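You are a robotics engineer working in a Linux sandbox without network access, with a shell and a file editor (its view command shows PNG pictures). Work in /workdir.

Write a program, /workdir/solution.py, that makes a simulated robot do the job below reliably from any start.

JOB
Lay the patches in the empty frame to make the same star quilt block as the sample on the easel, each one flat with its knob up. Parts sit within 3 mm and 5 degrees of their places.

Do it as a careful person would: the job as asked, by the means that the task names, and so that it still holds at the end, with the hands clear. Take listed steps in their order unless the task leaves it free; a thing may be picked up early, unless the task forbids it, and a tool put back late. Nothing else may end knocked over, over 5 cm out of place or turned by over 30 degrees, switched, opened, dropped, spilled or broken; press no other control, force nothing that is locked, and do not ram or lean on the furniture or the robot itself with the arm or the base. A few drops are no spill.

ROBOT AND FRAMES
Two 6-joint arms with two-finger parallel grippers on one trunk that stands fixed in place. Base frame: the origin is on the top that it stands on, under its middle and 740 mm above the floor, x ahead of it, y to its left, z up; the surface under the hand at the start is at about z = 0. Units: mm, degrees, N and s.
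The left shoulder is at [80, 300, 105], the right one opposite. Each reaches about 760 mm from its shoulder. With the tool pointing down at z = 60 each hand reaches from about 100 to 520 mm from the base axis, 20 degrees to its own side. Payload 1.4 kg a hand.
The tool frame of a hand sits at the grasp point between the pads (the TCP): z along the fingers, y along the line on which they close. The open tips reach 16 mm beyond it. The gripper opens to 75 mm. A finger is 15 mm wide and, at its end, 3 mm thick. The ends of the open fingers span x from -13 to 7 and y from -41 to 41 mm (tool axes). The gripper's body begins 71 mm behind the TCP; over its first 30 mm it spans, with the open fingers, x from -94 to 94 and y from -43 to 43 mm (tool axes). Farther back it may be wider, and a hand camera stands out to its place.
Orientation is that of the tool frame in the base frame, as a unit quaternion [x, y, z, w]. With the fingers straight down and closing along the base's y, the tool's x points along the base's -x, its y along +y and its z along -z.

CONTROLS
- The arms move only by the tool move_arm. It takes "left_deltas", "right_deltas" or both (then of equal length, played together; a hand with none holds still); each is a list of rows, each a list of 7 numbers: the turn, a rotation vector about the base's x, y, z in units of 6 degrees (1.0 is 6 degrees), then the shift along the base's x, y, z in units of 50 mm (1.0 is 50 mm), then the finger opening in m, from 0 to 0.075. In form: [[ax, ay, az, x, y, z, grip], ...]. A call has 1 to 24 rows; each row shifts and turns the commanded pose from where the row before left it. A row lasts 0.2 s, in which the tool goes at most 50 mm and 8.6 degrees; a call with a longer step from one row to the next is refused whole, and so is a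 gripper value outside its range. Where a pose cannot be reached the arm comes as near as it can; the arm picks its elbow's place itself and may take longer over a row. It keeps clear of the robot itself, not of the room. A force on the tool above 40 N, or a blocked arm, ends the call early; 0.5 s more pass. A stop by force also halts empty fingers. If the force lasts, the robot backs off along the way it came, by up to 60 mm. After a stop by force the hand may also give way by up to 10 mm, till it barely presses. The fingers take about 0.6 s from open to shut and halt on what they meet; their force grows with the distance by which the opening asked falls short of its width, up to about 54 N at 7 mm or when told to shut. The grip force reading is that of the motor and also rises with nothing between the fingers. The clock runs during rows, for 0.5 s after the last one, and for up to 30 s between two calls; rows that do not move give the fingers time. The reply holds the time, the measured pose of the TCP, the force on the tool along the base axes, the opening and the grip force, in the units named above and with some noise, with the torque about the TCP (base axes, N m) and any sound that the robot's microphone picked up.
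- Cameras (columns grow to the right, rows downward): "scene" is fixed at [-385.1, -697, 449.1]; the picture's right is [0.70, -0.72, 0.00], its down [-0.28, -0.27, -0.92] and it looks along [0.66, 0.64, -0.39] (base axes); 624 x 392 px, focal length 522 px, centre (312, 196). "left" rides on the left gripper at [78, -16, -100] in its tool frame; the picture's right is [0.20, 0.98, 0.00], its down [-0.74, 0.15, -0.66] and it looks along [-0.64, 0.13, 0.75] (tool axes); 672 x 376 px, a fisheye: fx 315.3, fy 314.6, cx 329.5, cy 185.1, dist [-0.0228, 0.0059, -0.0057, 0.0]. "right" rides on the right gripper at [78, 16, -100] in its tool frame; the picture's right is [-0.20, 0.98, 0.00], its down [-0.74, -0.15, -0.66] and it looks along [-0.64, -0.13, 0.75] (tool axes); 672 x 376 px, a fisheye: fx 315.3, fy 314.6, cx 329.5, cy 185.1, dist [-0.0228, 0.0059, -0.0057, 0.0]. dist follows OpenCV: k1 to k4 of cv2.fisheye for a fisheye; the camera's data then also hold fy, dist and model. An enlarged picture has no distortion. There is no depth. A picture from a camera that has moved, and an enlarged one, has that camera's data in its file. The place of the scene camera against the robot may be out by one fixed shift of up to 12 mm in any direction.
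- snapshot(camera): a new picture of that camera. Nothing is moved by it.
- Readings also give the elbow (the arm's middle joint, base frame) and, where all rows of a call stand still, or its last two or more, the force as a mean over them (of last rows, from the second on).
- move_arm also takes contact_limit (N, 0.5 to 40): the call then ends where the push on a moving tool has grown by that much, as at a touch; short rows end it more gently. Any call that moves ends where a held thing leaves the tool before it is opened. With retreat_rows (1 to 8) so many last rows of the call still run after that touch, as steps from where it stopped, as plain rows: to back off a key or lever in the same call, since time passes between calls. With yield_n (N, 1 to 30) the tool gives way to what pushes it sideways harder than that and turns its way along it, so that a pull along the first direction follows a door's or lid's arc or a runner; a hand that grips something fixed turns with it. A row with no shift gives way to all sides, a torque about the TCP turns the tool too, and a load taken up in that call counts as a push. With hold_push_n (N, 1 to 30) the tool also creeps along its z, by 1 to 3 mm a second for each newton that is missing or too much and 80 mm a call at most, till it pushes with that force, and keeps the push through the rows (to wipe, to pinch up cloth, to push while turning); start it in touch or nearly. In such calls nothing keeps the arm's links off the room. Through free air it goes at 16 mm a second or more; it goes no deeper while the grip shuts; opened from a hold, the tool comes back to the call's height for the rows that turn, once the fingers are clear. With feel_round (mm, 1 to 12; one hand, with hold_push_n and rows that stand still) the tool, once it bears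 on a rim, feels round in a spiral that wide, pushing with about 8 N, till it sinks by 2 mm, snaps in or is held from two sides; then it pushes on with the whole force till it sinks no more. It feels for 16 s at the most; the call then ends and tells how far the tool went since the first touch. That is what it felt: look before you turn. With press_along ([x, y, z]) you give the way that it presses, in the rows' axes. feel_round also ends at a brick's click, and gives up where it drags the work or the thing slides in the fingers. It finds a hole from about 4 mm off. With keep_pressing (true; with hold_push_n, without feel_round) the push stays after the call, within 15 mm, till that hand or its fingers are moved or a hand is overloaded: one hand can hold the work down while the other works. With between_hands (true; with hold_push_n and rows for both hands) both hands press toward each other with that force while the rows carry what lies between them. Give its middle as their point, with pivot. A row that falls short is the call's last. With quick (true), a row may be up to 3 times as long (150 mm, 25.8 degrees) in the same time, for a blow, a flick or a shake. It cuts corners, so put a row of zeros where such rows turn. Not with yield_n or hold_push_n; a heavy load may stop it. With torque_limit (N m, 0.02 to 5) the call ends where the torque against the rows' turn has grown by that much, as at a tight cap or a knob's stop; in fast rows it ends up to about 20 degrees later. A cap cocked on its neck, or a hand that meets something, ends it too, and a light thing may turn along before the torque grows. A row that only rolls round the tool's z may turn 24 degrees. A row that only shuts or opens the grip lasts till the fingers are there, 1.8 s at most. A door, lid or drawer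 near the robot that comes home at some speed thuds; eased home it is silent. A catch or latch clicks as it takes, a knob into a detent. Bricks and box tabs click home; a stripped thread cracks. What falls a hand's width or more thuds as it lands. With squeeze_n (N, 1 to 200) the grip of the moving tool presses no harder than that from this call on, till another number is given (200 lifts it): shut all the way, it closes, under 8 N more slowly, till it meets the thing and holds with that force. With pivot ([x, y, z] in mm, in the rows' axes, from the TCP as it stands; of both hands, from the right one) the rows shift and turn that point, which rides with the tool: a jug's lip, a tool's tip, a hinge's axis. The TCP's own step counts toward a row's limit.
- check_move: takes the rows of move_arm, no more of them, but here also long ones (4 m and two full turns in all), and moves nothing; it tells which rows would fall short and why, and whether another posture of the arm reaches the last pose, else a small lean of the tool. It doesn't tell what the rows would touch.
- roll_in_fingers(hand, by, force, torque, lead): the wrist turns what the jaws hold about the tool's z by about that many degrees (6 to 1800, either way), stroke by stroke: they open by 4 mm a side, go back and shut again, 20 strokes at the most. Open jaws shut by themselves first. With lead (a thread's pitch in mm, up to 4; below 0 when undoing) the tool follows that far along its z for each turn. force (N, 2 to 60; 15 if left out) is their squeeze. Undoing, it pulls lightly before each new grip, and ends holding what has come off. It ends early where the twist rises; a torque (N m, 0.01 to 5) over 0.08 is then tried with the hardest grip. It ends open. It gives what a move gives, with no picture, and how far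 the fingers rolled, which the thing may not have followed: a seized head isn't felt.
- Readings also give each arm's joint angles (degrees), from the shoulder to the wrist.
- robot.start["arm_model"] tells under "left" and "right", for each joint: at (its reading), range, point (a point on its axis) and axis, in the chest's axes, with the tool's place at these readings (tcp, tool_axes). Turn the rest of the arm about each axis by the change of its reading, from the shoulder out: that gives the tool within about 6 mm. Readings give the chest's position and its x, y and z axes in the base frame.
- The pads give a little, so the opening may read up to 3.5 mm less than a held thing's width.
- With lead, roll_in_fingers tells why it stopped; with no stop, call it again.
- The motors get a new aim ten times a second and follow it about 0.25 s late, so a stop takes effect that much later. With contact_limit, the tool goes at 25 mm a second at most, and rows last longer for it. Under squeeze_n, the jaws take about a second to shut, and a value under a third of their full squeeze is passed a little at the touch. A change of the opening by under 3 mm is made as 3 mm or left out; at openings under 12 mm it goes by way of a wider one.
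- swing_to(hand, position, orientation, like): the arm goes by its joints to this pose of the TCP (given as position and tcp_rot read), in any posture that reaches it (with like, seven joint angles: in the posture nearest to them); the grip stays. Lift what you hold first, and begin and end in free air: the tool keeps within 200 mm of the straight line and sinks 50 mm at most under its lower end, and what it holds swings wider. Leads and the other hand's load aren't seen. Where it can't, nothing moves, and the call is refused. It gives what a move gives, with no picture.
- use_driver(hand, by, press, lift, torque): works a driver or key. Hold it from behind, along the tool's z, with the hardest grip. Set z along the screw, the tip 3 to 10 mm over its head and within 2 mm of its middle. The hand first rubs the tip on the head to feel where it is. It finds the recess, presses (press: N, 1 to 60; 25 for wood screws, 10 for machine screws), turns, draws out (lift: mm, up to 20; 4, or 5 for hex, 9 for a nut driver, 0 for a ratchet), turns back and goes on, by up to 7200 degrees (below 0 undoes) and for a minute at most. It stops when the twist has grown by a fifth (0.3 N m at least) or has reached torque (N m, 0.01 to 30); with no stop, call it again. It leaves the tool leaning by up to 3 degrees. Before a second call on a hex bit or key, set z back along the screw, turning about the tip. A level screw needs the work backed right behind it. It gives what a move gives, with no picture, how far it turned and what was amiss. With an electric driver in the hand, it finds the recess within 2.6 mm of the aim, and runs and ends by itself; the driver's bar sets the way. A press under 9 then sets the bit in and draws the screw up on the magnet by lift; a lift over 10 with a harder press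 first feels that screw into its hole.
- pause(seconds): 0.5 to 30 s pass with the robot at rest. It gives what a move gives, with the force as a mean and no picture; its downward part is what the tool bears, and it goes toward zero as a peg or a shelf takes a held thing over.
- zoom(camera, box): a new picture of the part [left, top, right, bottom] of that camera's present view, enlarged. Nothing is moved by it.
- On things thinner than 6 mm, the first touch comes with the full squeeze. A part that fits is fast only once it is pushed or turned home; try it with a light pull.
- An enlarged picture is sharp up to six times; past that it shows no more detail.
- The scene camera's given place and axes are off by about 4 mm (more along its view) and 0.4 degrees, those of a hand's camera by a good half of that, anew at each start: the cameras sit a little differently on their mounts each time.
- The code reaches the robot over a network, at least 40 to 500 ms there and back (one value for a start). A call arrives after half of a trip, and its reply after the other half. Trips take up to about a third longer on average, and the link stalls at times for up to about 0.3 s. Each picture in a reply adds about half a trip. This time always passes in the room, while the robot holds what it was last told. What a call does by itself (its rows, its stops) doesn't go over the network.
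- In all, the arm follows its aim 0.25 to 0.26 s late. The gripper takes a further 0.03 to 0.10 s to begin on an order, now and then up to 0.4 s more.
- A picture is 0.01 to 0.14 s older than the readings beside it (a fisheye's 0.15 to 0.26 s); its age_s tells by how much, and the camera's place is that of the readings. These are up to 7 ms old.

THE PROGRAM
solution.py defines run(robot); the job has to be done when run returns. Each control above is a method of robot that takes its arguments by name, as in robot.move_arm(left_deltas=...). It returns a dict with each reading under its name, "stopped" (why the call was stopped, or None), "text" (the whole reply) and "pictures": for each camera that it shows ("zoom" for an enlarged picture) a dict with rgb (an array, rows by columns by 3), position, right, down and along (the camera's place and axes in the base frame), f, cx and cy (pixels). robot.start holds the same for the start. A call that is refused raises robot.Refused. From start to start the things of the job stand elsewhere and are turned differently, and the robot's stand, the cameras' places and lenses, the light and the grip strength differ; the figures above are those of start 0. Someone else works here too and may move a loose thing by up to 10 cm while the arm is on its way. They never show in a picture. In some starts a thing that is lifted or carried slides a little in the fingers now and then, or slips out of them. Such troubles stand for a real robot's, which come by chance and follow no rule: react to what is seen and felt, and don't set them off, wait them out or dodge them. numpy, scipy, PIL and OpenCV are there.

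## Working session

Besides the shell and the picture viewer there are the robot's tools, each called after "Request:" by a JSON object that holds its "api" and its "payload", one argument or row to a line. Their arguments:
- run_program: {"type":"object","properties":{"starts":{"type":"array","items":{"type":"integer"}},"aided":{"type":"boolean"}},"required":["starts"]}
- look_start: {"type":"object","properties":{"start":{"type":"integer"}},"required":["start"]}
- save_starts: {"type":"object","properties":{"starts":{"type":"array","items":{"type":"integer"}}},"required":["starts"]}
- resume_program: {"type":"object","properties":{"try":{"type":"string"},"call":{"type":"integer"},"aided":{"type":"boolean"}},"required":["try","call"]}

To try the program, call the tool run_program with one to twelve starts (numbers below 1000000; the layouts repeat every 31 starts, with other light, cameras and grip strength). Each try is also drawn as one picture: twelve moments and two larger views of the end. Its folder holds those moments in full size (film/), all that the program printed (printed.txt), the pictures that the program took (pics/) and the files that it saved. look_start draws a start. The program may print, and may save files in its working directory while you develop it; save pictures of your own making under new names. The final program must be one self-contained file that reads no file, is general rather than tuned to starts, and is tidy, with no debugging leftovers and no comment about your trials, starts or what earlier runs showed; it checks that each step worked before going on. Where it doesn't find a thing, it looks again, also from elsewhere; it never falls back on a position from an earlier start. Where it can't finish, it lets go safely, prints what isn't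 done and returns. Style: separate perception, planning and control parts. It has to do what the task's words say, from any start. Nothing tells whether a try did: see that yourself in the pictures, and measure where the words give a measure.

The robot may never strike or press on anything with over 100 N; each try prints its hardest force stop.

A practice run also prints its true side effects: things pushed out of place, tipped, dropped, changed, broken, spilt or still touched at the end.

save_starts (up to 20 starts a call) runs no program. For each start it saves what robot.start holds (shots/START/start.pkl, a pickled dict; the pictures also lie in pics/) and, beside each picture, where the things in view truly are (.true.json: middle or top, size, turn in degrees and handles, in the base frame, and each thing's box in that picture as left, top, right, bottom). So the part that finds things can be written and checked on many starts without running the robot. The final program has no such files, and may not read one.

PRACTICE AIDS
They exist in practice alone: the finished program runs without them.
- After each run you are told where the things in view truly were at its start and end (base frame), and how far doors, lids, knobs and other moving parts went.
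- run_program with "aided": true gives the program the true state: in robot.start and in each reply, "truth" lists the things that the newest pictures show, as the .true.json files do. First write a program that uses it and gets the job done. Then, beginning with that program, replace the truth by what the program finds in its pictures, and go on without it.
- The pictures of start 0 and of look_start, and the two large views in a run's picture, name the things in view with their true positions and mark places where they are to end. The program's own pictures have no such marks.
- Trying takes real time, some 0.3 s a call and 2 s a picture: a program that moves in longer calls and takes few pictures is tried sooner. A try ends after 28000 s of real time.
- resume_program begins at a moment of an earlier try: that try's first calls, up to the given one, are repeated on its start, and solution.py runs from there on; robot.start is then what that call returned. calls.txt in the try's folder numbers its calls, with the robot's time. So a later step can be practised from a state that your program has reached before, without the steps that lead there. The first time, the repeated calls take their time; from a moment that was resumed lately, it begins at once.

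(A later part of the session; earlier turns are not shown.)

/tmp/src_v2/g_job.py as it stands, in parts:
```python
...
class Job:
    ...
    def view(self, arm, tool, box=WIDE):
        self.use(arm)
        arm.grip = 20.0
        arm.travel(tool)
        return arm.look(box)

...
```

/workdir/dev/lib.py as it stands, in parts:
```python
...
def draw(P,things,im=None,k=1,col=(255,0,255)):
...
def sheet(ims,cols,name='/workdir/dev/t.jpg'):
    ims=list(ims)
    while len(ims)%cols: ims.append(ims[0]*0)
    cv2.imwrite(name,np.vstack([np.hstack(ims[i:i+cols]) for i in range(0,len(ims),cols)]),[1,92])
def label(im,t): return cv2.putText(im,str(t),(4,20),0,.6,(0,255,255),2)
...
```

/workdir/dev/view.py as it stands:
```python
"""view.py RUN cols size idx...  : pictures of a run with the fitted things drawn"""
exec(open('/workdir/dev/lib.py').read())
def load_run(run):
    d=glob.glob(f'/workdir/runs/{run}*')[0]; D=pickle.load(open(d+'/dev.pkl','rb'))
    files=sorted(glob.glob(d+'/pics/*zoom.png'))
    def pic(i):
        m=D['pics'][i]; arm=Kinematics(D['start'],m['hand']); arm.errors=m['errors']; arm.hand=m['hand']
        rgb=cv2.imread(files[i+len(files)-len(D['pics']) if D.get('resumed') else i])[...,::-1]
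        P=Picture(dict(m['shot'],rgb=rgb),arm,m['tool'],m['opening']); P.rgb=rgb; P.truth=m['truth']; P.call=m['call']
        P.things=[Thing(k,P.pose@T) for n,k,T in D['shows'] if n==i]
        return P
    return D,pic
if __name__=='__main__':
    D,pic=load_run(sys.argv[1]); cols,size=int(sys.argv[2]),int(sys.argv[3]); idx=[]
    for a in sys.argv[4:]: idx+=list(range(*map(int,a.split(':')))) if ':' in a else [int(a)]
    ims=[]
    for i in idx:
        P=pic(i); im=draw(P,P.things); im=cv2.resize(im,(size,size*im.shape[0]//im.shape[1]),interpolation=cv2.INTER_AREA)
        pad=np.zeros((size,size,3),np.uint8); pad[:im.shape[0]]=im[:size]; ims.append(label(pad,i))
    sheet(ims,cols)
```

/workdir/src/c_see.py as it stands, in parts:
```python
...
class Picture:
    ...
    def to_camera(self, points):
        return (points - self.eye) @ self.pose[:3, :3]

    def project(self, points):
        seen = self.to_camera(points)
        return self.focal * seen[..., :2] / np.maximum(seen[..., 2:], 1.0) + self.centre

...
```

```bash
cd /workdir; export OMP_NUM_THREADS=1 OPENBLAS_NUM_THREADS=1; cat > dev/at.py <<'E'
"""at.py cols size RUN:idx:x:y ... : crops round a table spot"""
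import sys; A=sys.argv[1:]; sys.argv=['x']; exec(open('/workdir/dev/view.py').read().split("if __name__")[0])
ims=[]; size=int(A[1]); runs={}
for a in A[2:]:
    r,i,x,y=a.split(':'); D,pic=runs.setdefault(r,None) or load_run(r); runs[r]=D,pic
    P=pic(int(i)); p=np.array([float(x),float(y),20]); c=P.project(p); h=62*P.focal/P.to_camera(p)[2]
    im=draw(P,[t for t in P.things if t.kind!='frame'][-1:],k=3,im=cv2.resize(np.ascontiguousarray(P.rgb[...,::-1]),None,fx=3,fy=3,interpolation=cv2.INTER_CUBIC))
    im=cv2.getRectSubPix(im,(int(6*h),int(6*h)),tuple(map(float,c*3))); ims.append(label(cv2.resize(im,(size,size),interpolation=cv2.INTER_AREA),r[9:]+':'+i))
sheet(ims,int(A[0]))
E
a=022_start33; b=022_start34; c=022_start39; d=022_start73; python3 dev/at.py 4 300 $a:68:389:-96 $a:69:389:-96 $a:71:389:-96 $a:115:250:48  $b:100:245:-18 $b:101:245:-18 $b:102:245:-18 $c:90:338:-81 $c:91:338:-81 $c:229:205:5 $c:230:205:5 $c:232:205:5 $d:118:404:-210 $d:119:440:-210 $d:413:490:-202 $d:219:376:-259
```

```text
(no output)
```

View /workdir/dev/t.jpg

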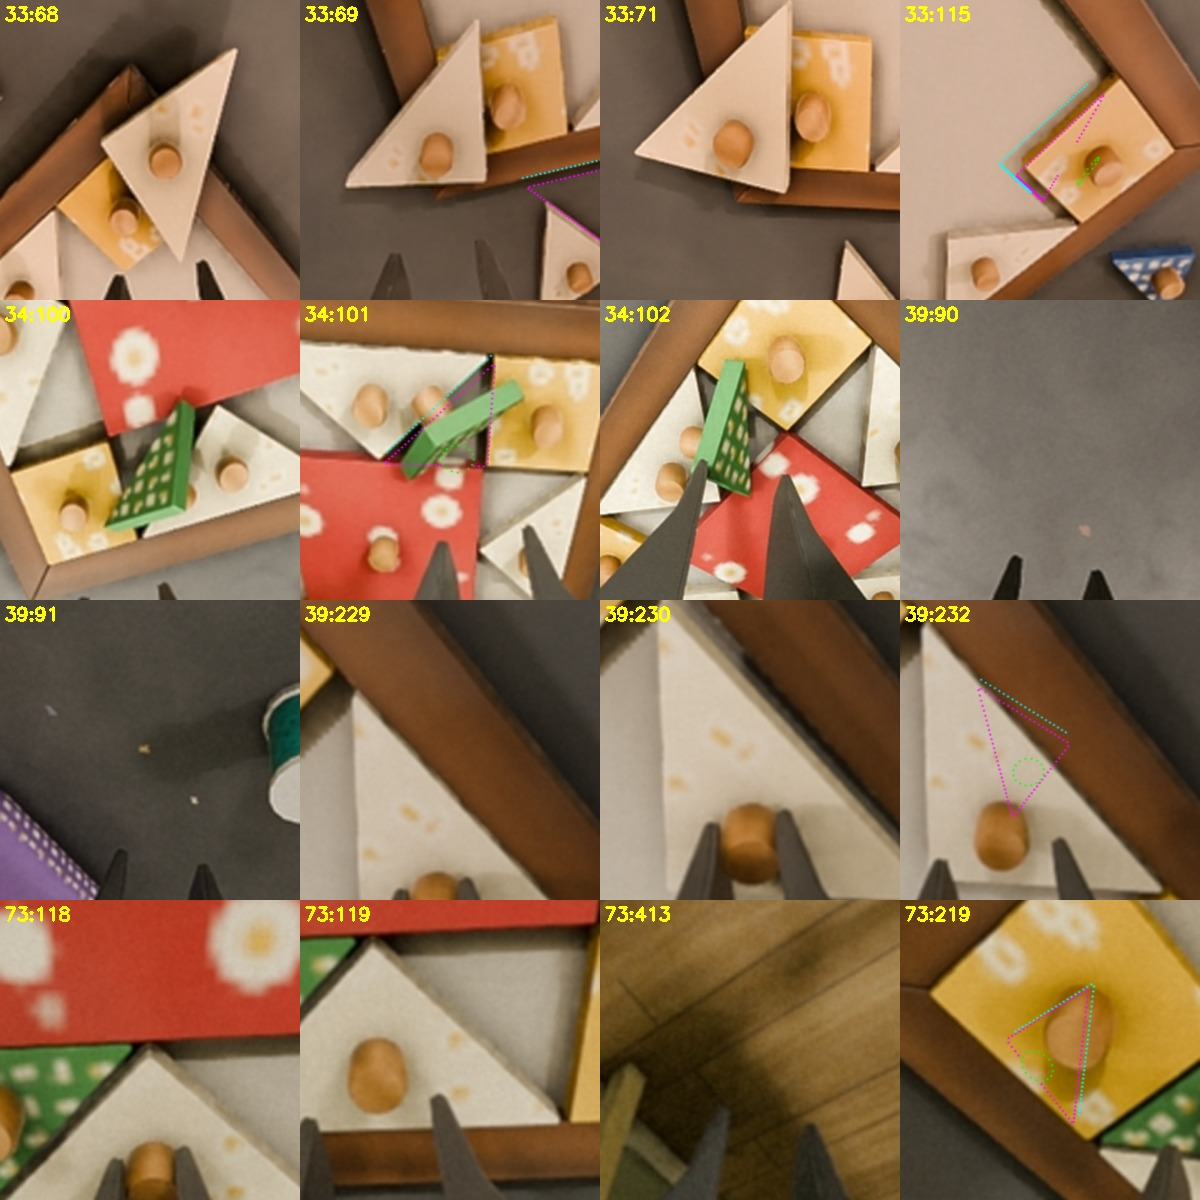

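```bash
cd /workdir; ls; wc -l src/*.py dev/*.py; cat dev/build.py; cat src/a_base.py src/b_things.py
```

```text
dev
pics
runs
shots
solution.py
src
start0
   221 src/a_base.py
   123 src/b_things.py
   361 src/c_see.py
   334 src/d_find.py
   206 src/e_plan.py
   154 src/f_control.py
   475 src/g_job.py
    17 dev/an1.py
    17 dev/an2.py
     9 dev/an3.py
     9 dev/at.py
     8 dev/build.py
     8 dev/crop.py
    22 dev/ev.py
    37 dev/exp_lib.py
    23 dev/fing.py
    14 dev/fing2.py
    66 dev/fit0.py
    15 dev/hist.py
     6 dev/hue.py
    32 dev/kin.py
    14 dev/lay.py
    72 dev/lib.py
    11 dev/mont.py
    20 dev/reach.py
    42 dev/rec.py
     6 dev/rechart.py
    12 dev/sheet.py
    39 dev/sum.py
    32 dev/surv.py
    22 dev/survey_only.py
     6 dev/t1.py
     8 dev/t10.py
    26 dev/t11.py
    32 dev/t12.py
     9 dev/t13.py
    26 dev/t14.py
    15 dev/t15.py
    21 dev/t16.py
    26 dev/t17.py
    12 dev/t18.py
    16 dev/t19.py
     7 dev/t2.py
     9 dev/t20.py
    24 dev/t21.py
     6 dev/t22.py
    10 dev/t23.py
    21 dev/t24.py
    15 dev/t25.py
    15 dev/t26.py
    25 dev/t27.py
     6 dev/t28.py
    45 dev/t29.py
    12 dev/t3.py
    11 dev/t4.py
    13 dev/t5.py
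     6 dev/t5b.py
    26 dev/t6.py
    10 dev/t7.py
    10 dev/t8.py
     6 dev/t9.py
    20 dev/view.py
    28 dev/x_app.py
    24 dev/x_faults.py
    42 dev/x_fine.py
    36 dev/x_reach.py
    19 dev/x_reach2.py
    22 dev/x_reach3.py
  3092 total
import glob,re,sys
mode=sys.argv[1] if len(sys.argv)>1 else 'dev'
s='\n'.join(open(f).read().rstrip('\n')+'\n' for f in sorted(glob.glob('/workdir/src/[a-z]_*.py')))
if mode=='final': s=re.sub(r'(?m)^ *#D .*\n','',s)
else:
    s=re.sub(r'(?m)^( *)#D ',r'\1',s)+open('/workdir/dev/rec.py').read()
    for f in sys.argv[2:]: s+='\n'+open(f).read()
compile(s,'solution.py','exec'); open('/workdir/solution.py','w').write(s); print(len(s.splitlines()),'lines')
"""Lay the quilt patches in the empty frame so that they match the sample on the easel.

The hand cameras survey the table, which also calibrates both arms. Each patch is then taken by
its knob, measured in the hand, lined up with its place by sight and lowered. The outer ring goes
in first, against the frame's walls, which leaves the widest gap for the centre.

Parts: geometry, perception, planning, control, the job. Lengths are in mm; poses are 4 x 4.
"""
import itertools
from collections import Counter
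from contextlib import suppress
from dataclasses import dataclass

import cv2
import numpy as np
from scipy.spatial.transform import Rotation

# ======================================================================================
# Geometry
# ======================================================================================

DEG = np.pi / 180
HANDS = ("left", "right")
TOOL_DOWN = np.diag([-1.0, 1.0, -1.0])


def rot(vector):
    return cv2.Rodrigues(np.asarray(vector, float))[0]


def rot_vector(matrix):
    return Rotation.from_matrix(matrix).as_rotvec()


def pose_of(turn=None, place=(0, 0, 0)):
    pose = np.eye(4)
    if turn is not None:
        pose[:3, :3] = turn
    pose[:3, 3] = place
    return pose


def flat_pose(x, y, yaw, z=0.0):
    return pose_of(rot([0, 0, yaw]), (x, y, z))


def inverse(pose):
    return pose_of(pose[:3, :3].T, -pose[:3, :3].T @ pose[:3, 3])


def apply(pose, points):
    return np.asarray(points, float) @ pose[:3, :3].T + pose[:3, 3]


def shifted(pose, by):
    return pose_of(pose[:3, :3], pose[:3, 3] + by)


def raised(pose, by):
    return shifted(pose, (0, 0, by))


def nudged(pose, step):
    """The pose shifted by step[:3] and turned about its own origin by step[3:] (outer axes)."""
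    return pose_of(rot(step[3:]) @ pose[:3, :3], pose[:3, 3] + step[:3])


def difference(pose, other):
    """The step that nudges other onto pose."""
    return np.r_[pose[:3, 3] - other[:3, 3], rot_vector(pose[:3, :3] @ other[:3, :3].T)]


def wrap(angle, period=2 * np.pi):
    return (angle + period / 2) % period - period / 2


def yaw_of(pose):
    return np.arctan2(pose[1, 0] - pose[0, 1], pose[0, 0] + pose[1, 1])


def tilt_of(pose):
    return np.arccos(np.clip(pose[2, 2], -1, 1))


def levelled(pose, z):
    return flat_pose(pose[0, 3], pose[1, 3], yaw_of(pose), z)


def distance(pose, other):
    return float(np.hypot(*(pose[:2, 3] - other[:2, 3])))


def tool_turn(yaw, lean=0.0):
    """Fingers down, camera looking along yaw, fingertips swung that way by lean."""
    return rot([0, 0, yaw]) @ rot([0, -lean, 0]) @ TOOL_DOWN


class Kinematics:
    """One arm's joints, and how the true hand differs from what its motors read."""

    JOINTS = [0, 1, 3, 4, 5, 6]
    SQUARE = np.array([0, 0, 90, 0, 90, 0]) * DEG
    # Expected size of the errors: joint zeros, sag of the pitch joints, camera shift and turn.
    ERROR_SIZES = np.r_[np.array([1, 1.5, 1.5, 2.5, 2.5, 2.5]) * DEG, [0.4 * DEG] * 4,
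                        [2.0] * 3, [0.3 * DEG] * 3]

    def __init__(self, start, hand):
        model, chest = start["arm_model"][hand], np.array(start["chest position"])
        self.known = np.array(model["at"])[self.JOINTS] * DEG
        self.limits = np.array(model["range"])[self.JOINTS] * DEG
        self.points = np.array(model["point"])[self.JOINTS] + chest
        axes = np.array(model["axis"])[self.JOINTS]
        self.axes = axes / np.linalg.norm(axes, axis=1)[:, None]
        turn = Rotation.from_matrix(np.array(model["tool_axes"]).T).as_matrix()
        self.tool = pose_of(turn, np.array(model["tcp"]) + chest)
        self.errors = np.zeros(len(self.ERROR_SIZES))

        tool, points, axes = self.chain(self.SQUARE)
        self.base = points[0, :2]
        self.signs = np.sign(axes[range(6), [2, 1, 1, 1, 2, 0]])
        wrist = np.r_[points[4, 0], points[5, 1:]]
        self.square_turn = tool[:3, :3]
        self.wrist_in_tool = apply(inverse(tool), wrist)
        self.shoulder = np.array([points[1, 0] - self.base[0], points[1, 2]])
        self.upper_arm = points[2, 2] - points[1, 2]
        self.forearm = (points[3] - points[2])[::2]
        self.wrist_link = wrist[0] - points[3, 0]

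    def chain(self, joints):
        """The tool's pose, and a point on each joint's axis with that axis."""
        link, points, axes = np.eye(4), [], []
        for point, axis, angle in zip(self.points, self.axes, joints - self.known):
            points.append(apply(link, point))
            axes.append(link[:3, :3] @ axis)
            turn = rot(axis * angle)
            link = link @ pose_of(turn, point - turn @ point)
        return link @ self.tool, np.array(points), np.array(axes)

    def solve(self, tool):
        """The joint angles for poses, elbow up; beyond reach the elbow comes out straight."""
        x, y, z = np.moveaxis(tool[..., :3, :3] @ self.wrist_in_tool + tool[..., :3, 3], -1, 0)
        x, y = x - self.base[0], y - self.base[1]
        azimuth = np.arctan2(y, x)
        m = np.moveaxis(tool[..., :3, :3] @ self.square_turn.T, (-2, -1), (0, 1))
        radial = np.cos(azimuth) * m[0] + np.sin(azimuth) * m[1]
        across = np.cos(azimuth) * m[1] - np.sin(azimuth) * m[0]
        pitch, swing = np.arctan2(-m[2, 0], radial[0]), np.arcsin(np.clip(across[0], -1, 1))
        roll = np.arctan2(-across[2], across[1])
        ahead = np.hypot(x, y) - self.wrist_link * np.cos(pitch) - self.shoulder[0]
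        up = z + self.wrist_link * np.sin(pitch) - self.shoulder[1]
        first, second = self.upper_arm, np.hypot(*self.forearm)
        cosine = (ahead ** 2 + up ** 2 - first ** 2 - second ** 2) / (2 * first * second)
        bend = np.arccos(np.clip(cosine, -1, 1))
        shoulder = np.arctan2(ahead, up) - np.arctan2(second * np.sin(bend),
                                                      first + second * np.cos(bend))
        elbow = bend - np.arctan2(*self.forearm)
        angles = np.stack([azimuth, shoulder, elbow, pitch - shoulder - elbow, swing, roll], -1)
        return self.SQUARE + self.signs * angles

    def room(self, joints):
        """How far the tightest joint is from its end, or the elbow from straight."""
        straight = joints[..., 2] - self.SQUARE[2] + np.arctan2(*self.forearm) - 15 * DEG
        ends = np.minimum(joints - self.limits[:, 0], self.limits[:, 1] - joints)
        return np.minimum(ends.min(-1), straight)

    def offsets(self, joints, errors=None):
        """True minus read joint angles: fixed zeros, and sag that grows with each load's lever."""
        errors = self.errors if errors is None else errors
        upper = joints[1]
        fore = upper + joints[2] - np.pi / 2
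        hand = np.cos(fore + joints[3])
        sag = errors[6:10]
        return errors[:6] + [0, sag[0] * np.sin(upper) + sag[1] * np.cos(fore),
                             sag[2] * np.cos(fore), sag[3] * hand, 0, 0]

    def correction(self, joints, errors=None):
        """What takes a pose as read at these joint angles to the true one."""
        true = self.chain(joints + self.offsets(joints, errors))[0]
        return true @ inverse(self.chain(joints)[0])

    def camera_pose(self, joints, read, errors=None):
        errors = self.errors if errors is None else errors
        return self.correction(joints, errors) @ read @ pose_of(rot(errors[13:]), errors[10:13])

    def joints_for(self, tool):
        """The joint readings at which the hand truly has this pose."""
        joints = self.solve(tool)
        return joints - self.offsets(joints)

    def reading_for(self, tool):
        return inverse(self.correction(self.joints_for(tool))) @ tool

    def polar(self, azimuth, radius, z, roll=0.0, lean=0.0):
        """A tool pose about the arm's own axis; angles in degrees, positive toward the other arm."""
        inward = -np.sign(self.base[1]) * DEG
        x, y = self.base + radius * np.array([np.cos(azimuth * inward), np.sin(azimuth * inward)])
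        return pose_of(tool_turn((azimuth + roll) * inward, lean * DEG), (x, y, z))

    def to_polar(self, tool):
        """Azimuth, radius, height, roll about the vertical and the lean that is left."""
        out = tool[:2, 3] - self.base
        azimuth = np.arctan2(out[1], out[0])
        turn = rot([0, 0, -azimuth]) @ tool[:3, :3] @ TOOL_DOWN
        roll = yaw_of(turn)
        lean = rot_vector(turn @ rot([0, 0, -roll]))
        return np.r_[azimuth, np.hypot(*out), tool[2, 3], roll, lean[:2]]

    def from_polar(self, values):
        azimuth, radius, z, roll = values[:4]
        turn = rot([0, 0, azimuth]) @ rot(np.r_[values[4:], 0]) @ rot([0, 0, roll]) @ TOOL_DOWN
        x, y = self.base + radius * np.array([np.cos(azimuth), np.sin(azimuth)])
        return pose_of(turn, (x, y, z))

    def eased(self, reading):
        """The pose with the least extra tilt, outward or inward, that brings it within reach."""
        out = reading[:2, 3] - self.base
        axis = np.r_[0, 0, 0, out[1], -out[0], 0] / np.hypot(*out)
        for tilt in sorted(np.arange(-20, 40, 0.5) * DEG, key=abs):
            if self.room(self.solve(nudged(reading, tilt * axis))) > 1.5 * DEG:
                return nudged(reading, tilt * axis)
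        return reading

# ======================================================================================
# The things
# ======================================================================================

CELL = 45.0
THICKNESS = 8.0
KNOB_RADIUS, KNOB_TOP = 6.0, 22.0
FLOOR, RAIL_TOP = 8.0, 14.0
INNER, OUTER = 90.5, 108.5


def square(half):
    return half * np.array([[-1.0, -1.0], [1.0, -1.0], [1.0, 1.0], [-1.0, 1.0]])


def circle(radius, count=12):
    angles = np.arange(count) * 2 * np.pi / count
    return radius * np.c_[np.cos(angles), np.sin(angles)]


def at_height(points, z):
    return np.c_[points, np.full(len(points), z)]


def sides(outline):
    """Start, end and outward normal of each side of an anticlockwise outline."""
    ends = np.roll(outline, -1, axis=0)
    along = ends - outline
    return outline, ends, along[:, ::-1] * [1, -1] / np.linalg.norm(along, axis=1)[:, None]


def outside_by(outline, points):
    """How far points lie beyond the sides of a convex outline (below zero: inside)."""
    starts, _, normals = sides(outline)
    return (points[:, :2] @ normals.T - (starts * normals).sum(1)).max(1)


def prism(outline, bottom, top):
    """An upright convex solid as half-spaces (normal, offset)."""
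    starts, _, normals = sides(outline)
    walls = np.c_[normals, np.zeros(len(normals)), (starts * normals).sum(1)]
    return np.vstack([walls, [0, 0, 1, top], [0, 0, -1, -bottom]])


def grid(half, step):
    line = np.arange(-half, half + step / 2, step)
    return np.stack(np.meshgrid(line, line), -1).reshape(-1, 2)


class PatchShape:
    """A flat piece; its origin is on its underside, under the knob."""

    def __init__(self, outline, symmetry):
        self.outline = np.array(outline, float)
        self.period = 2 * np.pi / symmetry
        self.radius = np.linalg.norm(self.outline, axis=1).max()
        self.top, self.rounding = THICKNESS, 0.5
        self.walls = [(*side, 0.0) for side in zip(*sides(self.outline))]
        self.solids = [prism(self.outline, 0.3, THICKNESS - 0.3),
                       prism(circle(KNOB_RADIUS + 1.0), THICKNESS, KNOB_TOP + 1.0)]
        self.corners = np.vstack([at_height(self.outline, 0), at_height(self.outline, THICKNESS)])
        self.knob = np.vstack([at_height(circle(KNOB_RADIUS), z) for z in (THICKNESS, KNOB_TOP)])
        points = grid(self.radius, self.radius / 14)
        self.face = at_height(points[outside_by(self.outline, points) < -2.5], THICKNESS)


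class FrameShape:
    """Four rails round a floor; its origin is on the table, under its middle."""

    def __init__(self):
        self.period = np.pi / 2
        self.radius = OUTER * np.sqrt(2)
        self.top, self.rounding = RAIL_TOP, 0.6
        self.outline = square(OUTER)
        self.walls = [(*side, 0.0) for side in zip(*sides(square(OUTER)))]
        self.walls += [(*side, FLOOR) for side in zip(*sides(square(INNER)[::-1]))]
        rail = np.array([[INNER, -OUTER], [OUTER, -OUTER], [OUTER, OUTER], [INNER, OUTER]])
        turns = [rot([0, 0, k * np.pi / 2])[:2, :2] for k in range(4)]
        self.solids = [prism(rail @ turn.T, 0.3, RAIL_TOP - 0.3) for turn in turns]
        along = np.linspace(-OUTER + 8, OUTER - 8, 45)
        across = (INNER + OUTER) / 2 + np.resize([-5, 0, 5], len(along))
        self.face = at_height(np.vstack([np.c_[across, along] @ turn.T for turn in turns]), RAIL_TOP)


POINT = PatchShape([[-12.68, -12.68], [30.61, -12.68], [-12.68, 30.61]], 1)
SHAPES = {"centre": PatchShape(square(44.5), 4),
          "corner": PatchShape(square(22.0), 4),
          "large": PatchShape([[-43.79, -18.14], [43.79, -18.14], [0.0, 25.65]], 1),
          "blue": POINT, "green": POINT, "frame": FrameShape()}
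COUNTS = {"centre": 1, "corner": 4, "large": 4, "blue": 4, "green": 4}


def star_places():
    """The kind and the pose in the frame of each patch of the block; None for a star's point."""
    middle = 1.5 * CELL
    places = [("centre", flat_pose(0, 0, 0, FLOOR))]
    for side in range(4):
        turn = flat_pose(0, 0, side * np.pi / 2, FLOOR)
        inset = 13.18
        places += [("corner", turn @ flat_pose(middle, middle, 0)),
                   ("large", turn @ flat_pose(2 * CELL - 18.64, 0, np.pi / 2)),
                   (None, turn @ flat_pose(CELL + inset, inset - CELL, 0)),
                   (None, turn @ flat_pose(CELL + inset, CELL - inset, -np.pi / 2))]
    return places


# The hand in tool axes: a finger's tip and root (y counted from its pad), and the gripper's body.
FINGER = (np.array([[8, 0, 16], [8, 4, 16], [-3, -0.5, 16], [-3, 4, 16], [-17, -0.5, 5],
                    [8, 9, -12], [8, 0, -12], [-26, -0.5, -12]]),
          np.array([[8, 6, -2], [8, 0, -2], [-20, -0.5, -2], [8, 28, -50], [8, 28, -72],
                    [8, 0, -72], [-46, -0.5, -40], [-30, 24, -60]]))
HAND_BODY = np.array([[x, y, z] for x, z in ((-30, -66), (12, -66), (12, -125)) for y in (-50, 50)])


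@dataclass(eq=False)
class Thing:
    kind: str
    pose: np.ndarray

    @property
    def shape(self):
        return SHAPES[self.kind]
```

```bash
cd /workdir; cat src/g_job.py
```

```text
# ======================================================================================
# The job
# ======================================================================================

# Viewpoints about an arm's own axis: azimuth, radius, height, roll and lean.
SURVEY = [(0, 300, 130, 0, 0), (-15, 370, 120, -70, 0), (-35, 360, 170, 0, 20),
          (-65, 260, 130, -60, 0), (-30, 190, 125, 0, 0), (30, 190, 125, 0, 0),
          (65, 230, 130, 75, 0), (42, 340, 165, 0, 18), (25, 340, 120, 70, 0),
          (5, 330, 190, 0, 22)]
SECOND_SURVEY = [(-20, 380, 130, -20, 15), (-50, 360, 120, 0, 8), (0, 200, 140, 80, 0),
                 (55, 300, 140, -30, 0), (30, 370, 130, 0, 10), (0, 300, 130, -45, 0)]
LOOKS_BEHIND = [(90, 180, 130, 100, 0), (-100, 210, 130, -90, 0)]
SAMPLE_LOOKS = [(azimuth, 400, 215, 0, 58) for azimuth in (-30, -10, 10, 25, 40)]
PARKED = (-50, 210, 130, 0, 0)
# Spots at which to look for a missing patch: radius, then azimuths.
SEARCH_RINGS = {530: (-42, -20, 2, 25), 360: (-70, -35, 0, 35), 190: (-100, -45, 10, 65)}
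STAGES = (("corner",), ("large",), ("centre",), ("blue", "green"))
HOVER = THICKNESS + 3.0
ASLANT = 4.0 * DEG
MOST_TROUBLES, MOST_TRIES = 16, 4


class Held:
    """A patch in the fingers, kept in the axes of the hand's camera."""

    def __init__(self, arm, patch, picture, origin):
        self.arm, self.kind, self.origin = arm, patch.kind, origin
        self.remember(picture, self.measure(picture, patch, doubt(2.0, 1.5, 1.5, 4.0)))

    def tool_for(self, pose):
        return pose @ inverse(self.in_tool)

    def remember(self, picture, patch):
        self.in_camera = inverse(picture.pose) @ patch.pose
        self.in_tool = inverse(picture.tool) @ patch.pose
        self.pattern = pattern_of(picture, patch)
        #D show(picture, patch)

    def measure(self, picture, patch, spread, others=()):
        found = fit(picture, patch, spread, others)
        if support_of(found) < 0.8:
            wider = fit(picture, patch, doubt(2.5, 2.5, 6.0, 8.0), others)
            if support_of(wider) > support_of(found) + 0.1:
                found = wider
        #D note('inhand', found and (difference(found.pose, patch.pose) * UN, found.support, found.shown))
        if not self.arm.holds or support_of(found) < 0.5:
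            raise Trouble(f"the {self.kind} patch is not seen in the hand")
        return Thing(self.kind, found.pose)

    def seen_in(self, picture, neighbours=(), resting=False):
        """The patch in a new picture; it is measured anew only if it has slid in the fingers."""
        patch = Thing(self.kind, picture.pose @ self.in_camera)
        self.in_tool = inverse(picture.tool) @ patch.pose
        if has_moved(picture, patch, self.pattern, 0.9 if resting else 0.45):
            patch = self.measure(picture, patch, doubt(0.5, 0.5, 0.7, 1.0), neighbours)
            if not resting:
                self.remember(picture, patch)
        #D show(picture, patch)
        return patch

    def rests_on_floor(self, pose):
        """Correct its depth, which one picture tells least well; the pose is in the frame's axes."""
        ray = apply(inverse(self.in_camera), np.zeros(3)) - [0, 0, THICKNESS]
        step = pose_of(place=ray / ray[2] * min(FLOOR + 0.6 - pose[2, 3], 0))
        self.in_camera, self.in_tool = self.in_camera @ step, self.in_tool @ step
        return pose @ step


class Job:
    def __init__(self, robot):
        self.arms = [Arm(robot, hand) for hand in HANDS]
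        self.planner = Planner(self.arms)
        self.frame, self.loose, self.places, self.bare = None, [], [], None
        self.busy, self.held = None, None
        self.frame_here = None         # the frame's pose as the busy hand first saw it from close by
        self.last_seen = None          # where a patch that has gone missing was last
        self.unfound = 0               # how many patches the last search did not find
        self.inspected = False

    def use(self, arm):
        """Let one arm work, with the other out of its way."""
        if self.busy not in (None, arm):
            self.busy.travel(self.busy.polar(*PARKED))
        self.busy = arm

    def pictures(self, views, box=WIDE):
        """Pictures from these arms' poses; a pose that is not reached is left out."""
        for arm, tool in views:
            try:
                self.use(arm)
                arm.grip = 20.0
                arm.travel(tool)
            except Trouble:
                continue
            yield arm.look(box)

    def viewpoints(self, table):
        return [(arm, arm.polar(*at)) for arm in self.arms for at in table]

    def laid(self, frame_pose, but=None):
        return [Thing(place.kind, frame_pose @ place.laid) for place in self.places
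                if place.laid is not None and place is not but]

    def missing(self):
        known = Counter(patch.kind for patch in self.loose + self.laid(self.frame.pose))
        return list((Counter(COUNTS) - known).elements())

    # ---- looking round ----

    def survey(self):
        pictures = []
        for table in (SURVEY, SECOND_SURVEY):
            pictures += self.pictures(self.viewpoints(table))
            self.frame, self.loose = chart(self.arms, pictures)
            #D note('chart', len(self.loose), self.frame and self.frame.pose[:2, 3], [a.errors[:6] / DEG for a in self.arms]); keep('chart', self.frame, self.loose, [a.errors for a in self.arms], [p.pose for p in pictures])
            if self.frame:
                break
        else:
            raise Trouble("the empty frame was not found")
        self.frame.pose = flat_pose(*self.frame.pose[:2, 3], wrap(yaw_of(self.frame.pose), np.pi / 2))
        self.bare = bare_table(pictures, self.loose)

    def study_sample(self):
        """Read which colour each point of the star has."""
        views = self.viewpoints(SAMPLE_LOOKS)
        views.sort(key=lambda view: abs(apply(view[1], [0, 0, 230])[1] - self.frame.pose[1, 3]))
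        votes = 0
        for picture in self.pictures(views, AHEAD):
            seen = read_sample(picture)
            #D note('sample', (), seen and (seen[0][:3, 3], seen[0][:3, 2], ''.join('?bg'[v] for v, (k, _) in zip(seen[1], star_places()) if not k)))
            if seen:
                votes = votes + seen[1]
                places = [Place(kind or {1: "blue", -1: "green"}.get(np.sign(vote)), pose)
                          for vote, (kind, pose) in zip(votes, star_places())]
                if Counter(place.kind for place in places) == COUNTS:
                    self.places = places
                    self.planner.solids.append(easel_solid(seen[0]))
                    return
        raise Trouble("the sample could not be read")

    def search_views(self):
        """Views of the spot where a patch was last seen, then of the whole table and the frame."""
        spots = [arm.polar(azimuth, radius, 0)[:2, 3] for radius, azimuths in SEARCH_RINGS.items()
                 for arm in self.arms for azimuth in azimuths]
        if self.last_seen is not None:
            spots.sort(key=lambda spot: np.linalg.norm(spot - self.last_seen))
            yield from ((view, self.last_seen) for view in self.planner.views(self.last_seen, 4, 100))
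        yield from ((view, None) for spot in spots for view in self.planner.views(spot, 1, 100))
        yield from ((view, None) for view in self.viewpoints(LOOKS_BEHIND + SECOND_SURVEY))
        middle = self.frame.pose[:2, 3]
        yield from ((view, middle) for view in self.planner.views(middle, 4, 110))

    def search(self):
        """Look for the missing patches; round the spots that come with a view, in any posture."""
        for view, spot in self.search_views():
            for picture in self.pictures([view]):
                for sighting in find_patches(picture, tilt=1.0):
                    patch = Thing(sighting.kind, sighting.on_table)
                    if not overlap(patch, self.frame):
                        self.add_loose(patch)
                for kind in self.missing() if spot is not None else ():
                    frame = self.frame.pose
                    with suppress(Trouble):
                        if np.linalg.norm(spot - frame[:2, 3]) < 200:
                            frame = self.sight_frame(picture)
                    known = [Thing("frame", frame), *self.laid(frame), *self.loose]
                    if patch := find_fallen(picture, kind, spot, known):
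                        self.loose.append(Thing(kind, self.frame.pose @ inverse(frame) @ patch.pose))
            #D note('search', self.missing())
            if not self.missing():
                break
        self.last_seen, self.unfound = None, len(self.missing())

    def add_loose(self, patch):
        known = any(distance(patch.pose, other.pose) < 22 for other in self.loose)
        if patch.kind in self.missing() and not known:
            self.loose.append(patch)

    def sight_frame(self, picture, again=False, but=None):
        """The frame's pose as this picture shows it; the pale and bright patches in it help."""
        found, starts = None, [(self.frame.pose, doubt(2.5, 2.5, 0.6, 0.7))]
        if again:
            starts.insert(0, (self.frame_here, doubt(1.0, 1.0, 0.25, 0.25)))
        for pose, spread in starts:
            if support_of(found) < 0.7:
                laid = self.laid(pose, but)
                riders = [patch for patch in laid if patch.shape is not POINT]
                others = [patch for patch in laid if patch.shape is POINT] + self.strays(pose)
                found = max(found, fit(picture, Thing("frame", pose), spread, others, riders),
                            key=support_of)
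        #D note('frame', found and (difference(found.pose, self.frame.pose) * UN, found.support, found.shown))
        if support_of(found) < 0.6:
            raise Trouble("the frame is not where it was")
        #D show(picture, Thing('frame', found.pose))
        if not again:
            self.frame_here = found.pose
        return found.pose

    def strays(self, frame_pose):
        """The loose patches that lie in or on the frame, as they would be with the frame there."""
        return [Thing(patch.kind, frame_pose @ inverse(self.frame.pose) @ patch.pose)
                for patch in self.loose if overlap(patch, self.frame)]

    def measure(self, picture, frame, place):
        """The fit, in the frame's axes, of a laid patch of which the picture shows enough; or None."""
        patch, others = Thing(place.kind, frame @ place.laid), self.laid(frame, place)
        if patch.shape is POINT:
            found = fit_knob(picture, patch)
        else:
            found = fit(picture, patch, doubt(1.0, 0.3, 0.2, 1.5), others + self.strays(frame))
        if not found or found.shown < 0.5:
            return None
        #D show(picture, Thing(place.kind, found.pose))
        if not looks_like(picture, Thing(place.kind, found.pose), others):
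            found.support = 0.0
        found.pose = levelled(inverse(frame) @ found.pose, FLOOR)
        return found

    def inspect(self):
        """Measure the laid patches from several sides; where views disagree, one is not lying flat."""
        seen = {place: [] for place in self.places if place.laid is not None}
        for picture in self.pictures(self.planner.views(self.frame.pose[:2, 3], 5, 100)):
            with suppress(Trouble):
                frame = self.sight_frame(picture)
                for place, fits in seen.items():
                    if found := self.measure(picture, frame, place):
                        fits.append(found)
        for place, fits in seen.items():
            steps = [difference(found.pose, place.laid) for found in fits if found.support > 0.6]
            #D note('inspect', place.kind, (difference(place.laid, place.pose) * UN)[:2], [((difference(f.pose, place.laid) * UN)[[0, 1, 5]], f.support) for f in fits])
            middle = np.median([*steps, np.zeros(6)], 0)
            agreeing = sum(np.hypot(*(step - middle)[:2]) < 1.3 for step in steps)
            place.laid = nudged(place.laid, middle)
            if len(fits) > 1 and agreeing < len(fits) / 2 and place.tries < MOST_TRIES:
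                #D note('UNCLEAR', place.kind, place.pose[:2, 3])
                self.last_seen, place.laid = (self.frame.pose @ place.laid)[:2, 3], None
        self.inspected, self.unfound = True, 0
        #D note('BLOCK', [(difference(p.laid, p.pose) * UN)[:2] for p in seen if p.laid is not None]); keep('block', [(p.kind, p.pose, p.laid) for p in self.places])

    # ---- taking and carrying ----

    def locate(self, arm, patch):
        """The pose of a patch, from a close look by the hand that is over it."""
        aslant = tilt_of(patch.pose) > ASLANT
        if overlap(patch, self.frame):
            picture = arm.look(MIDDLE)
            frame = self.sight_frame(picture)
            patch = Thing(patch.kind, frame @ inverse(self.frame.pose) @ patch.pose)
            spread, others, least = doubt(1.2, 1.0, 1.0, 2.0), self.laid(frame), 0.4
        else:
            picture = arm.look(NEAR)
            spread, others, least = doubt(3.5, 2.0, 0.8, 4.0), [], 0.7
        found = fit(picture, patch, spread + aslant * doubt(1.5, 1.5, 3.0, 2.0), others)
        #D note('pick', found and (difference(found.pose, patch.pose) * UN, found.support, found.shown))
        if support_of(found) < least or not looks_like(picture, Thing(patch.kind, found.pose)):
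            raise Trouble(f"the {patch.kind} patch is not where it was")
        #D show(picture, Thing(patch.kind, found.pose))
        return found.pose if aslant else levelled(found.pose, found.pose[2, 3])

    def take(self, move):
        """Grip the patch by its knob, lift it and measure it in the hand."""
        arm, patch = move.arm, move.patch
        self.use(arm)
        arm.grip = OPEN
        arm.travel(raised(patch.pose @ move.grip, 24))
        self.loose.remove(patch)
        self.last_seen = patch.pose[:2, 3]
        pose = self.locate(arm, patch)
        arm.settle(raised(pose @ move.grip, 16), 2.0)
        arm.come_down(pose @ move.grip, 16)
        in_hand = inverse(arm.pose) @ pose
        if (inverse(pose) @ arm.pose)[2, 3] > move.grip[2, 3] + 6:
            raise Trouble("the fingers do not get down beside the knob")
        arm.set_grip(0.0)
        if not arm.holds:
            raise Trouble("the fingers missed the knob")
        arm.rise(22 if overlap(patch, self.frame) else 14)
        picture = arm.look(NEAR)
        self.held = Held(arm, Thing(patch.kind, picture.tool @ in_hand), picture, pose)

    def let_go(self):
        arm, self.held, self.last_seen = self.busy, None, None
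        arm.set_grip(OPEN - 3)
        arm.rise(26)

    def set_aside(self, pose):
        held, arm = self.held, self.held.arm
        arm.travel(held.tool_for(raised(pose, 16)))
        with suppress(Trouble):
            held.seen_in(arm.look(NEAR))
        arm.settle(held.tool_for(raised(pose, 12)), 2.5)
        arm.come_down(held.tool_for(pose), 12, press=2.5)
        self.loose.append(Thing(held.kind, levelled(arm.pose @ held.in_tool, pose[2, 3])))
        self.let_go()

    # ---- laying ----

    def glance(self, again=True, resting=False):
        """The frame's pose, and the held patch in the frame's axes."""
        picture = self.held.arm.look(MIDDLE)
        patch = self.held.seen_in(picture, self.laid(self.frame_here) if resting else (), resting)
        picture.hide(apply(patch.pose, np.vstack([patch.shape.corners, patch.shape.knob])))
        frame = self.sight_frame(picture, again)
        return frame, inverse(frame) @ patch.pose

    def line_up(self, pose, frame):
        """Bring the held patch to a pose in free air over the frame; gives what glance gives."""
        for attempt in range(6):
            self.held.arm.settle(self.held.tool_for(frame @ pose), 0.7)
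            frame, now = self.glance()
            #D note('hover', difference(pose, now) * UN)
            if size_of(difference(pose, now)) < 0.8 + 0.1 * attempt:
                break
        return frame, now

    def seat(self, place, goal):
        """Lower the held patch till it rests on the floor at its place; gives its pose there."""
        arm, outward = self.held.arm, place.outward
        entry = roomiest(Thing(place.kind, shifted(goal, -1.3 * outward)), self.laid(np.eye(4)))
        target = shifted(goal, 0.9 * outward) if outward.any() else entry
        #D note('entry', difference(entry, goal) * UN, min([9] + [gap_between(footprint(Thing(place.kind, entry)), footprint(o)) for o in self.laid(np.eye(4))]))
        arm.travel(self.held.tool_for(self.frame.pose @ raised(entry, 26)))
        frame, now = self.glance(again=False)
        allowed, over = 1.5 if SHAPES[place.kind] is POINT else 1.0, entry
        for attempt in range(8):
            frame, above = self.line_up(raised(over, HOVER), frame)
            arm.set_down(above[2, 3] - FLOOR, frame[:3, :3] @ outward * (7 + min(attempt, 3)))
            frame, now = self.glance(resting=True)
            #D note('down', difference(now, target) * UN)
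            if now[2, 3] > FLOOR + 3.5 or tilt_of(now) > ASLANT:
                # It rests on a neighbour or a rail, and tips away from that.
                tipped = (now - above)[:2, 2]
                over = shifted(over, np.r_[0.7 * tipped / max(np.linalg.norm(tipped), 3 * DEG), 0])
            else:
                now = self.held.rests_on_floor(now)
                miss = difference(target, now)
                if np.hypot(*miss[:2]) < allowed and abs(miss[5]) < 2 * DEG:
                    return levelled(now, FLOOR)
                over = shifted(over, 0.4 * miss[:3] * [1, 1, 0] * (outward == 0))
                allowed = min(allowed + 0.25, 2.0)
            arm.rise(14)
        raise Trouble(f"the {place.kind} patch does not go in")

    def lay(self, place, goal):
        """Seat the held patch, let go of it, and see that it has stayed and shifted no other."""
        arm, self.inspected = self.held.arm, False
        place.laid, place.tries = self.seat(place, goal), place.tries + 1
        self.let_go()
        picture, stayed = arm.look(MIDDLE), False
        frame = self.sight_frame(picture, again=True, but=place)
        for other in self.places:
            if other is place or other.laid is not None and SHAPES[other.kind] is not POINT:
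                found = self.measure(picture, frame, other)
                #D other is place and note('laid', found and (difference(found.pose, place.laid) * UN, found.support, found.shown))
                if support_of(found) > (0.65 if other is place else 0.85):
                    if other is not place or (stayed := distance(found.pose, place.laid) < 2.0):
                        other.laid = found.pose
        if not stayed:
            self.inspect()

    # ---- the order of work ----

    def spots(self, kind):
        return free_spots(self.bare, self.arms, [self.frame, *self.loose], kind)

    def next_move(self):
        """Clear the frame of loose patches first, then lay the others stage by stage."""
        free = [place for place in self.places if place.laid is None]
        stages = [kinds for kinds in STAGES if any(patch.kind in kinds for patch in self.loose)]
        strays = [patch for patch in self.loose if overlap(patch, self.frame)]
        for kinds in stages:
            for patches in [[stray] for stray in strays] or [[p for p in self.loose if p.kind in kinds]]:
                places = [place for place in free if place.kind in kinds and not any(
                    overlap(stray, Thing(place.kind, self.frame.pose @ place.pose))
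                    for stray in strays if stray not in patches)]
                if move := self.planner.choose(self.frame, patches, places, self.spots):
                    return move
        return None

    def reachable_move(self):
        """The best move whose grip the controller can get to."""
        move = self.next_move()
        for _ in range(40):
            if move is None:
                break
            self.use(move.arm)
            if move.arm.can_reach(move.patch.pose @ move.grip):
                break
            self.planner.avoid(move.arm, move.patch.pose @ move.grip)
            move = self.next_move()
        return move

    def step(self):
        """Do the next thing; gives False when nothing is left that can be done."""
        if len(self.missing()) > self.unfound:
            self.search()
        off = [place for place in self.places if place.laid is not None
               and place.tries < MOST_TRIES and place.is_off(2.4, 3.5)]
        if off and not self.strays(self.frame.pose):
            #D note('OFF', off[0].kind, difference(off[0].laid, off[0].pose) * UN)
            self.loose.append(Thing(off[0].kind, self.frame.pose @ off[0].laid))
            off[0].laid = None
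        move = self.reachable_move()
        if move is None:
            if self.inspected:
                return False
            self.inspect()
            return True
        #D note('MOVE', move.patch.kind, move.arm.hand, move.cost, move.patch.pose[:2, 3], move.goal[:2, 3], 'lay' if move.place else 'relay', 'lean', np.arcsin(-move.grip[2, 0]) / DEG)
        self.take(move)
        if move.place:
            self.lay(move.place, move.goal)
        else:
            self.set_aside(move.goal)
        return True

    def recover(self):
        """After a trouble: put down what is held, and get the empty hand clear."""
        arm, held = self.busy, self.held
        if held and arm.holds:
            arm.rise(14)
            pose = self.planner.parking(arm, arm.pose, inverse(held.in_tool), self.spots(held.kind))
            self.set_aside(held.origin if pose is None else pose)
            return
        if held:
            self.held, self.last_seen = None, (arm.pose @ held.in_tool)[:2, 3]
        arm.set_grip(OPEN)
        arm.rise(30)

    def work(self):
        self.survey()
        self.study_sample()
        troubles, troubled = 0, False
        while troubles < MOST_TROUBLES:
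            try:
                if troubled:
                    self.recover()
                troubled = False
                if not self.step():
                    return
            except Trouble as trouble:
                #D note('TROUBLE', trouble)
                troubles, troubled, last = troubles + 1, True, trouble
                self.planner.avoid(self.busy, self.busy.goal)
        raise last

    def withdraw(self):
        """Put down what is still held, and park the arm that has been at work."""
        if self.held:
            with suppress(Trouble):
                self.recover()
        with suppress(Trouble):
            self.use(None)

    def left_undone(self):
        """A line for each place that is empty or whose patch is not within the tolerance."""
        for place in self.places:
            if place.laid is None:
                yield f"a {place.kind} patch is not in the frame"
            elif place.is_off(3.0, 5.0):
                yield f"a {place.kind} patch does not sit right"


def run(robot):
    #D robot = record(robot)
    job = Job(robot)
    try:
        job.work()
    except Trouble as trouble:
        print(f"Not done: {trouble}.")
    job.withdraw()
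    for line in job.left_undone():
        print(f"Not done: {line}.")
    #D finish(); print('laid', sum(p.laid is not None for p in job.places), 'worst', max([0] + [round(distance(p.laid, p.pose), 1) for p in job.places if p.laid is not None]))
```

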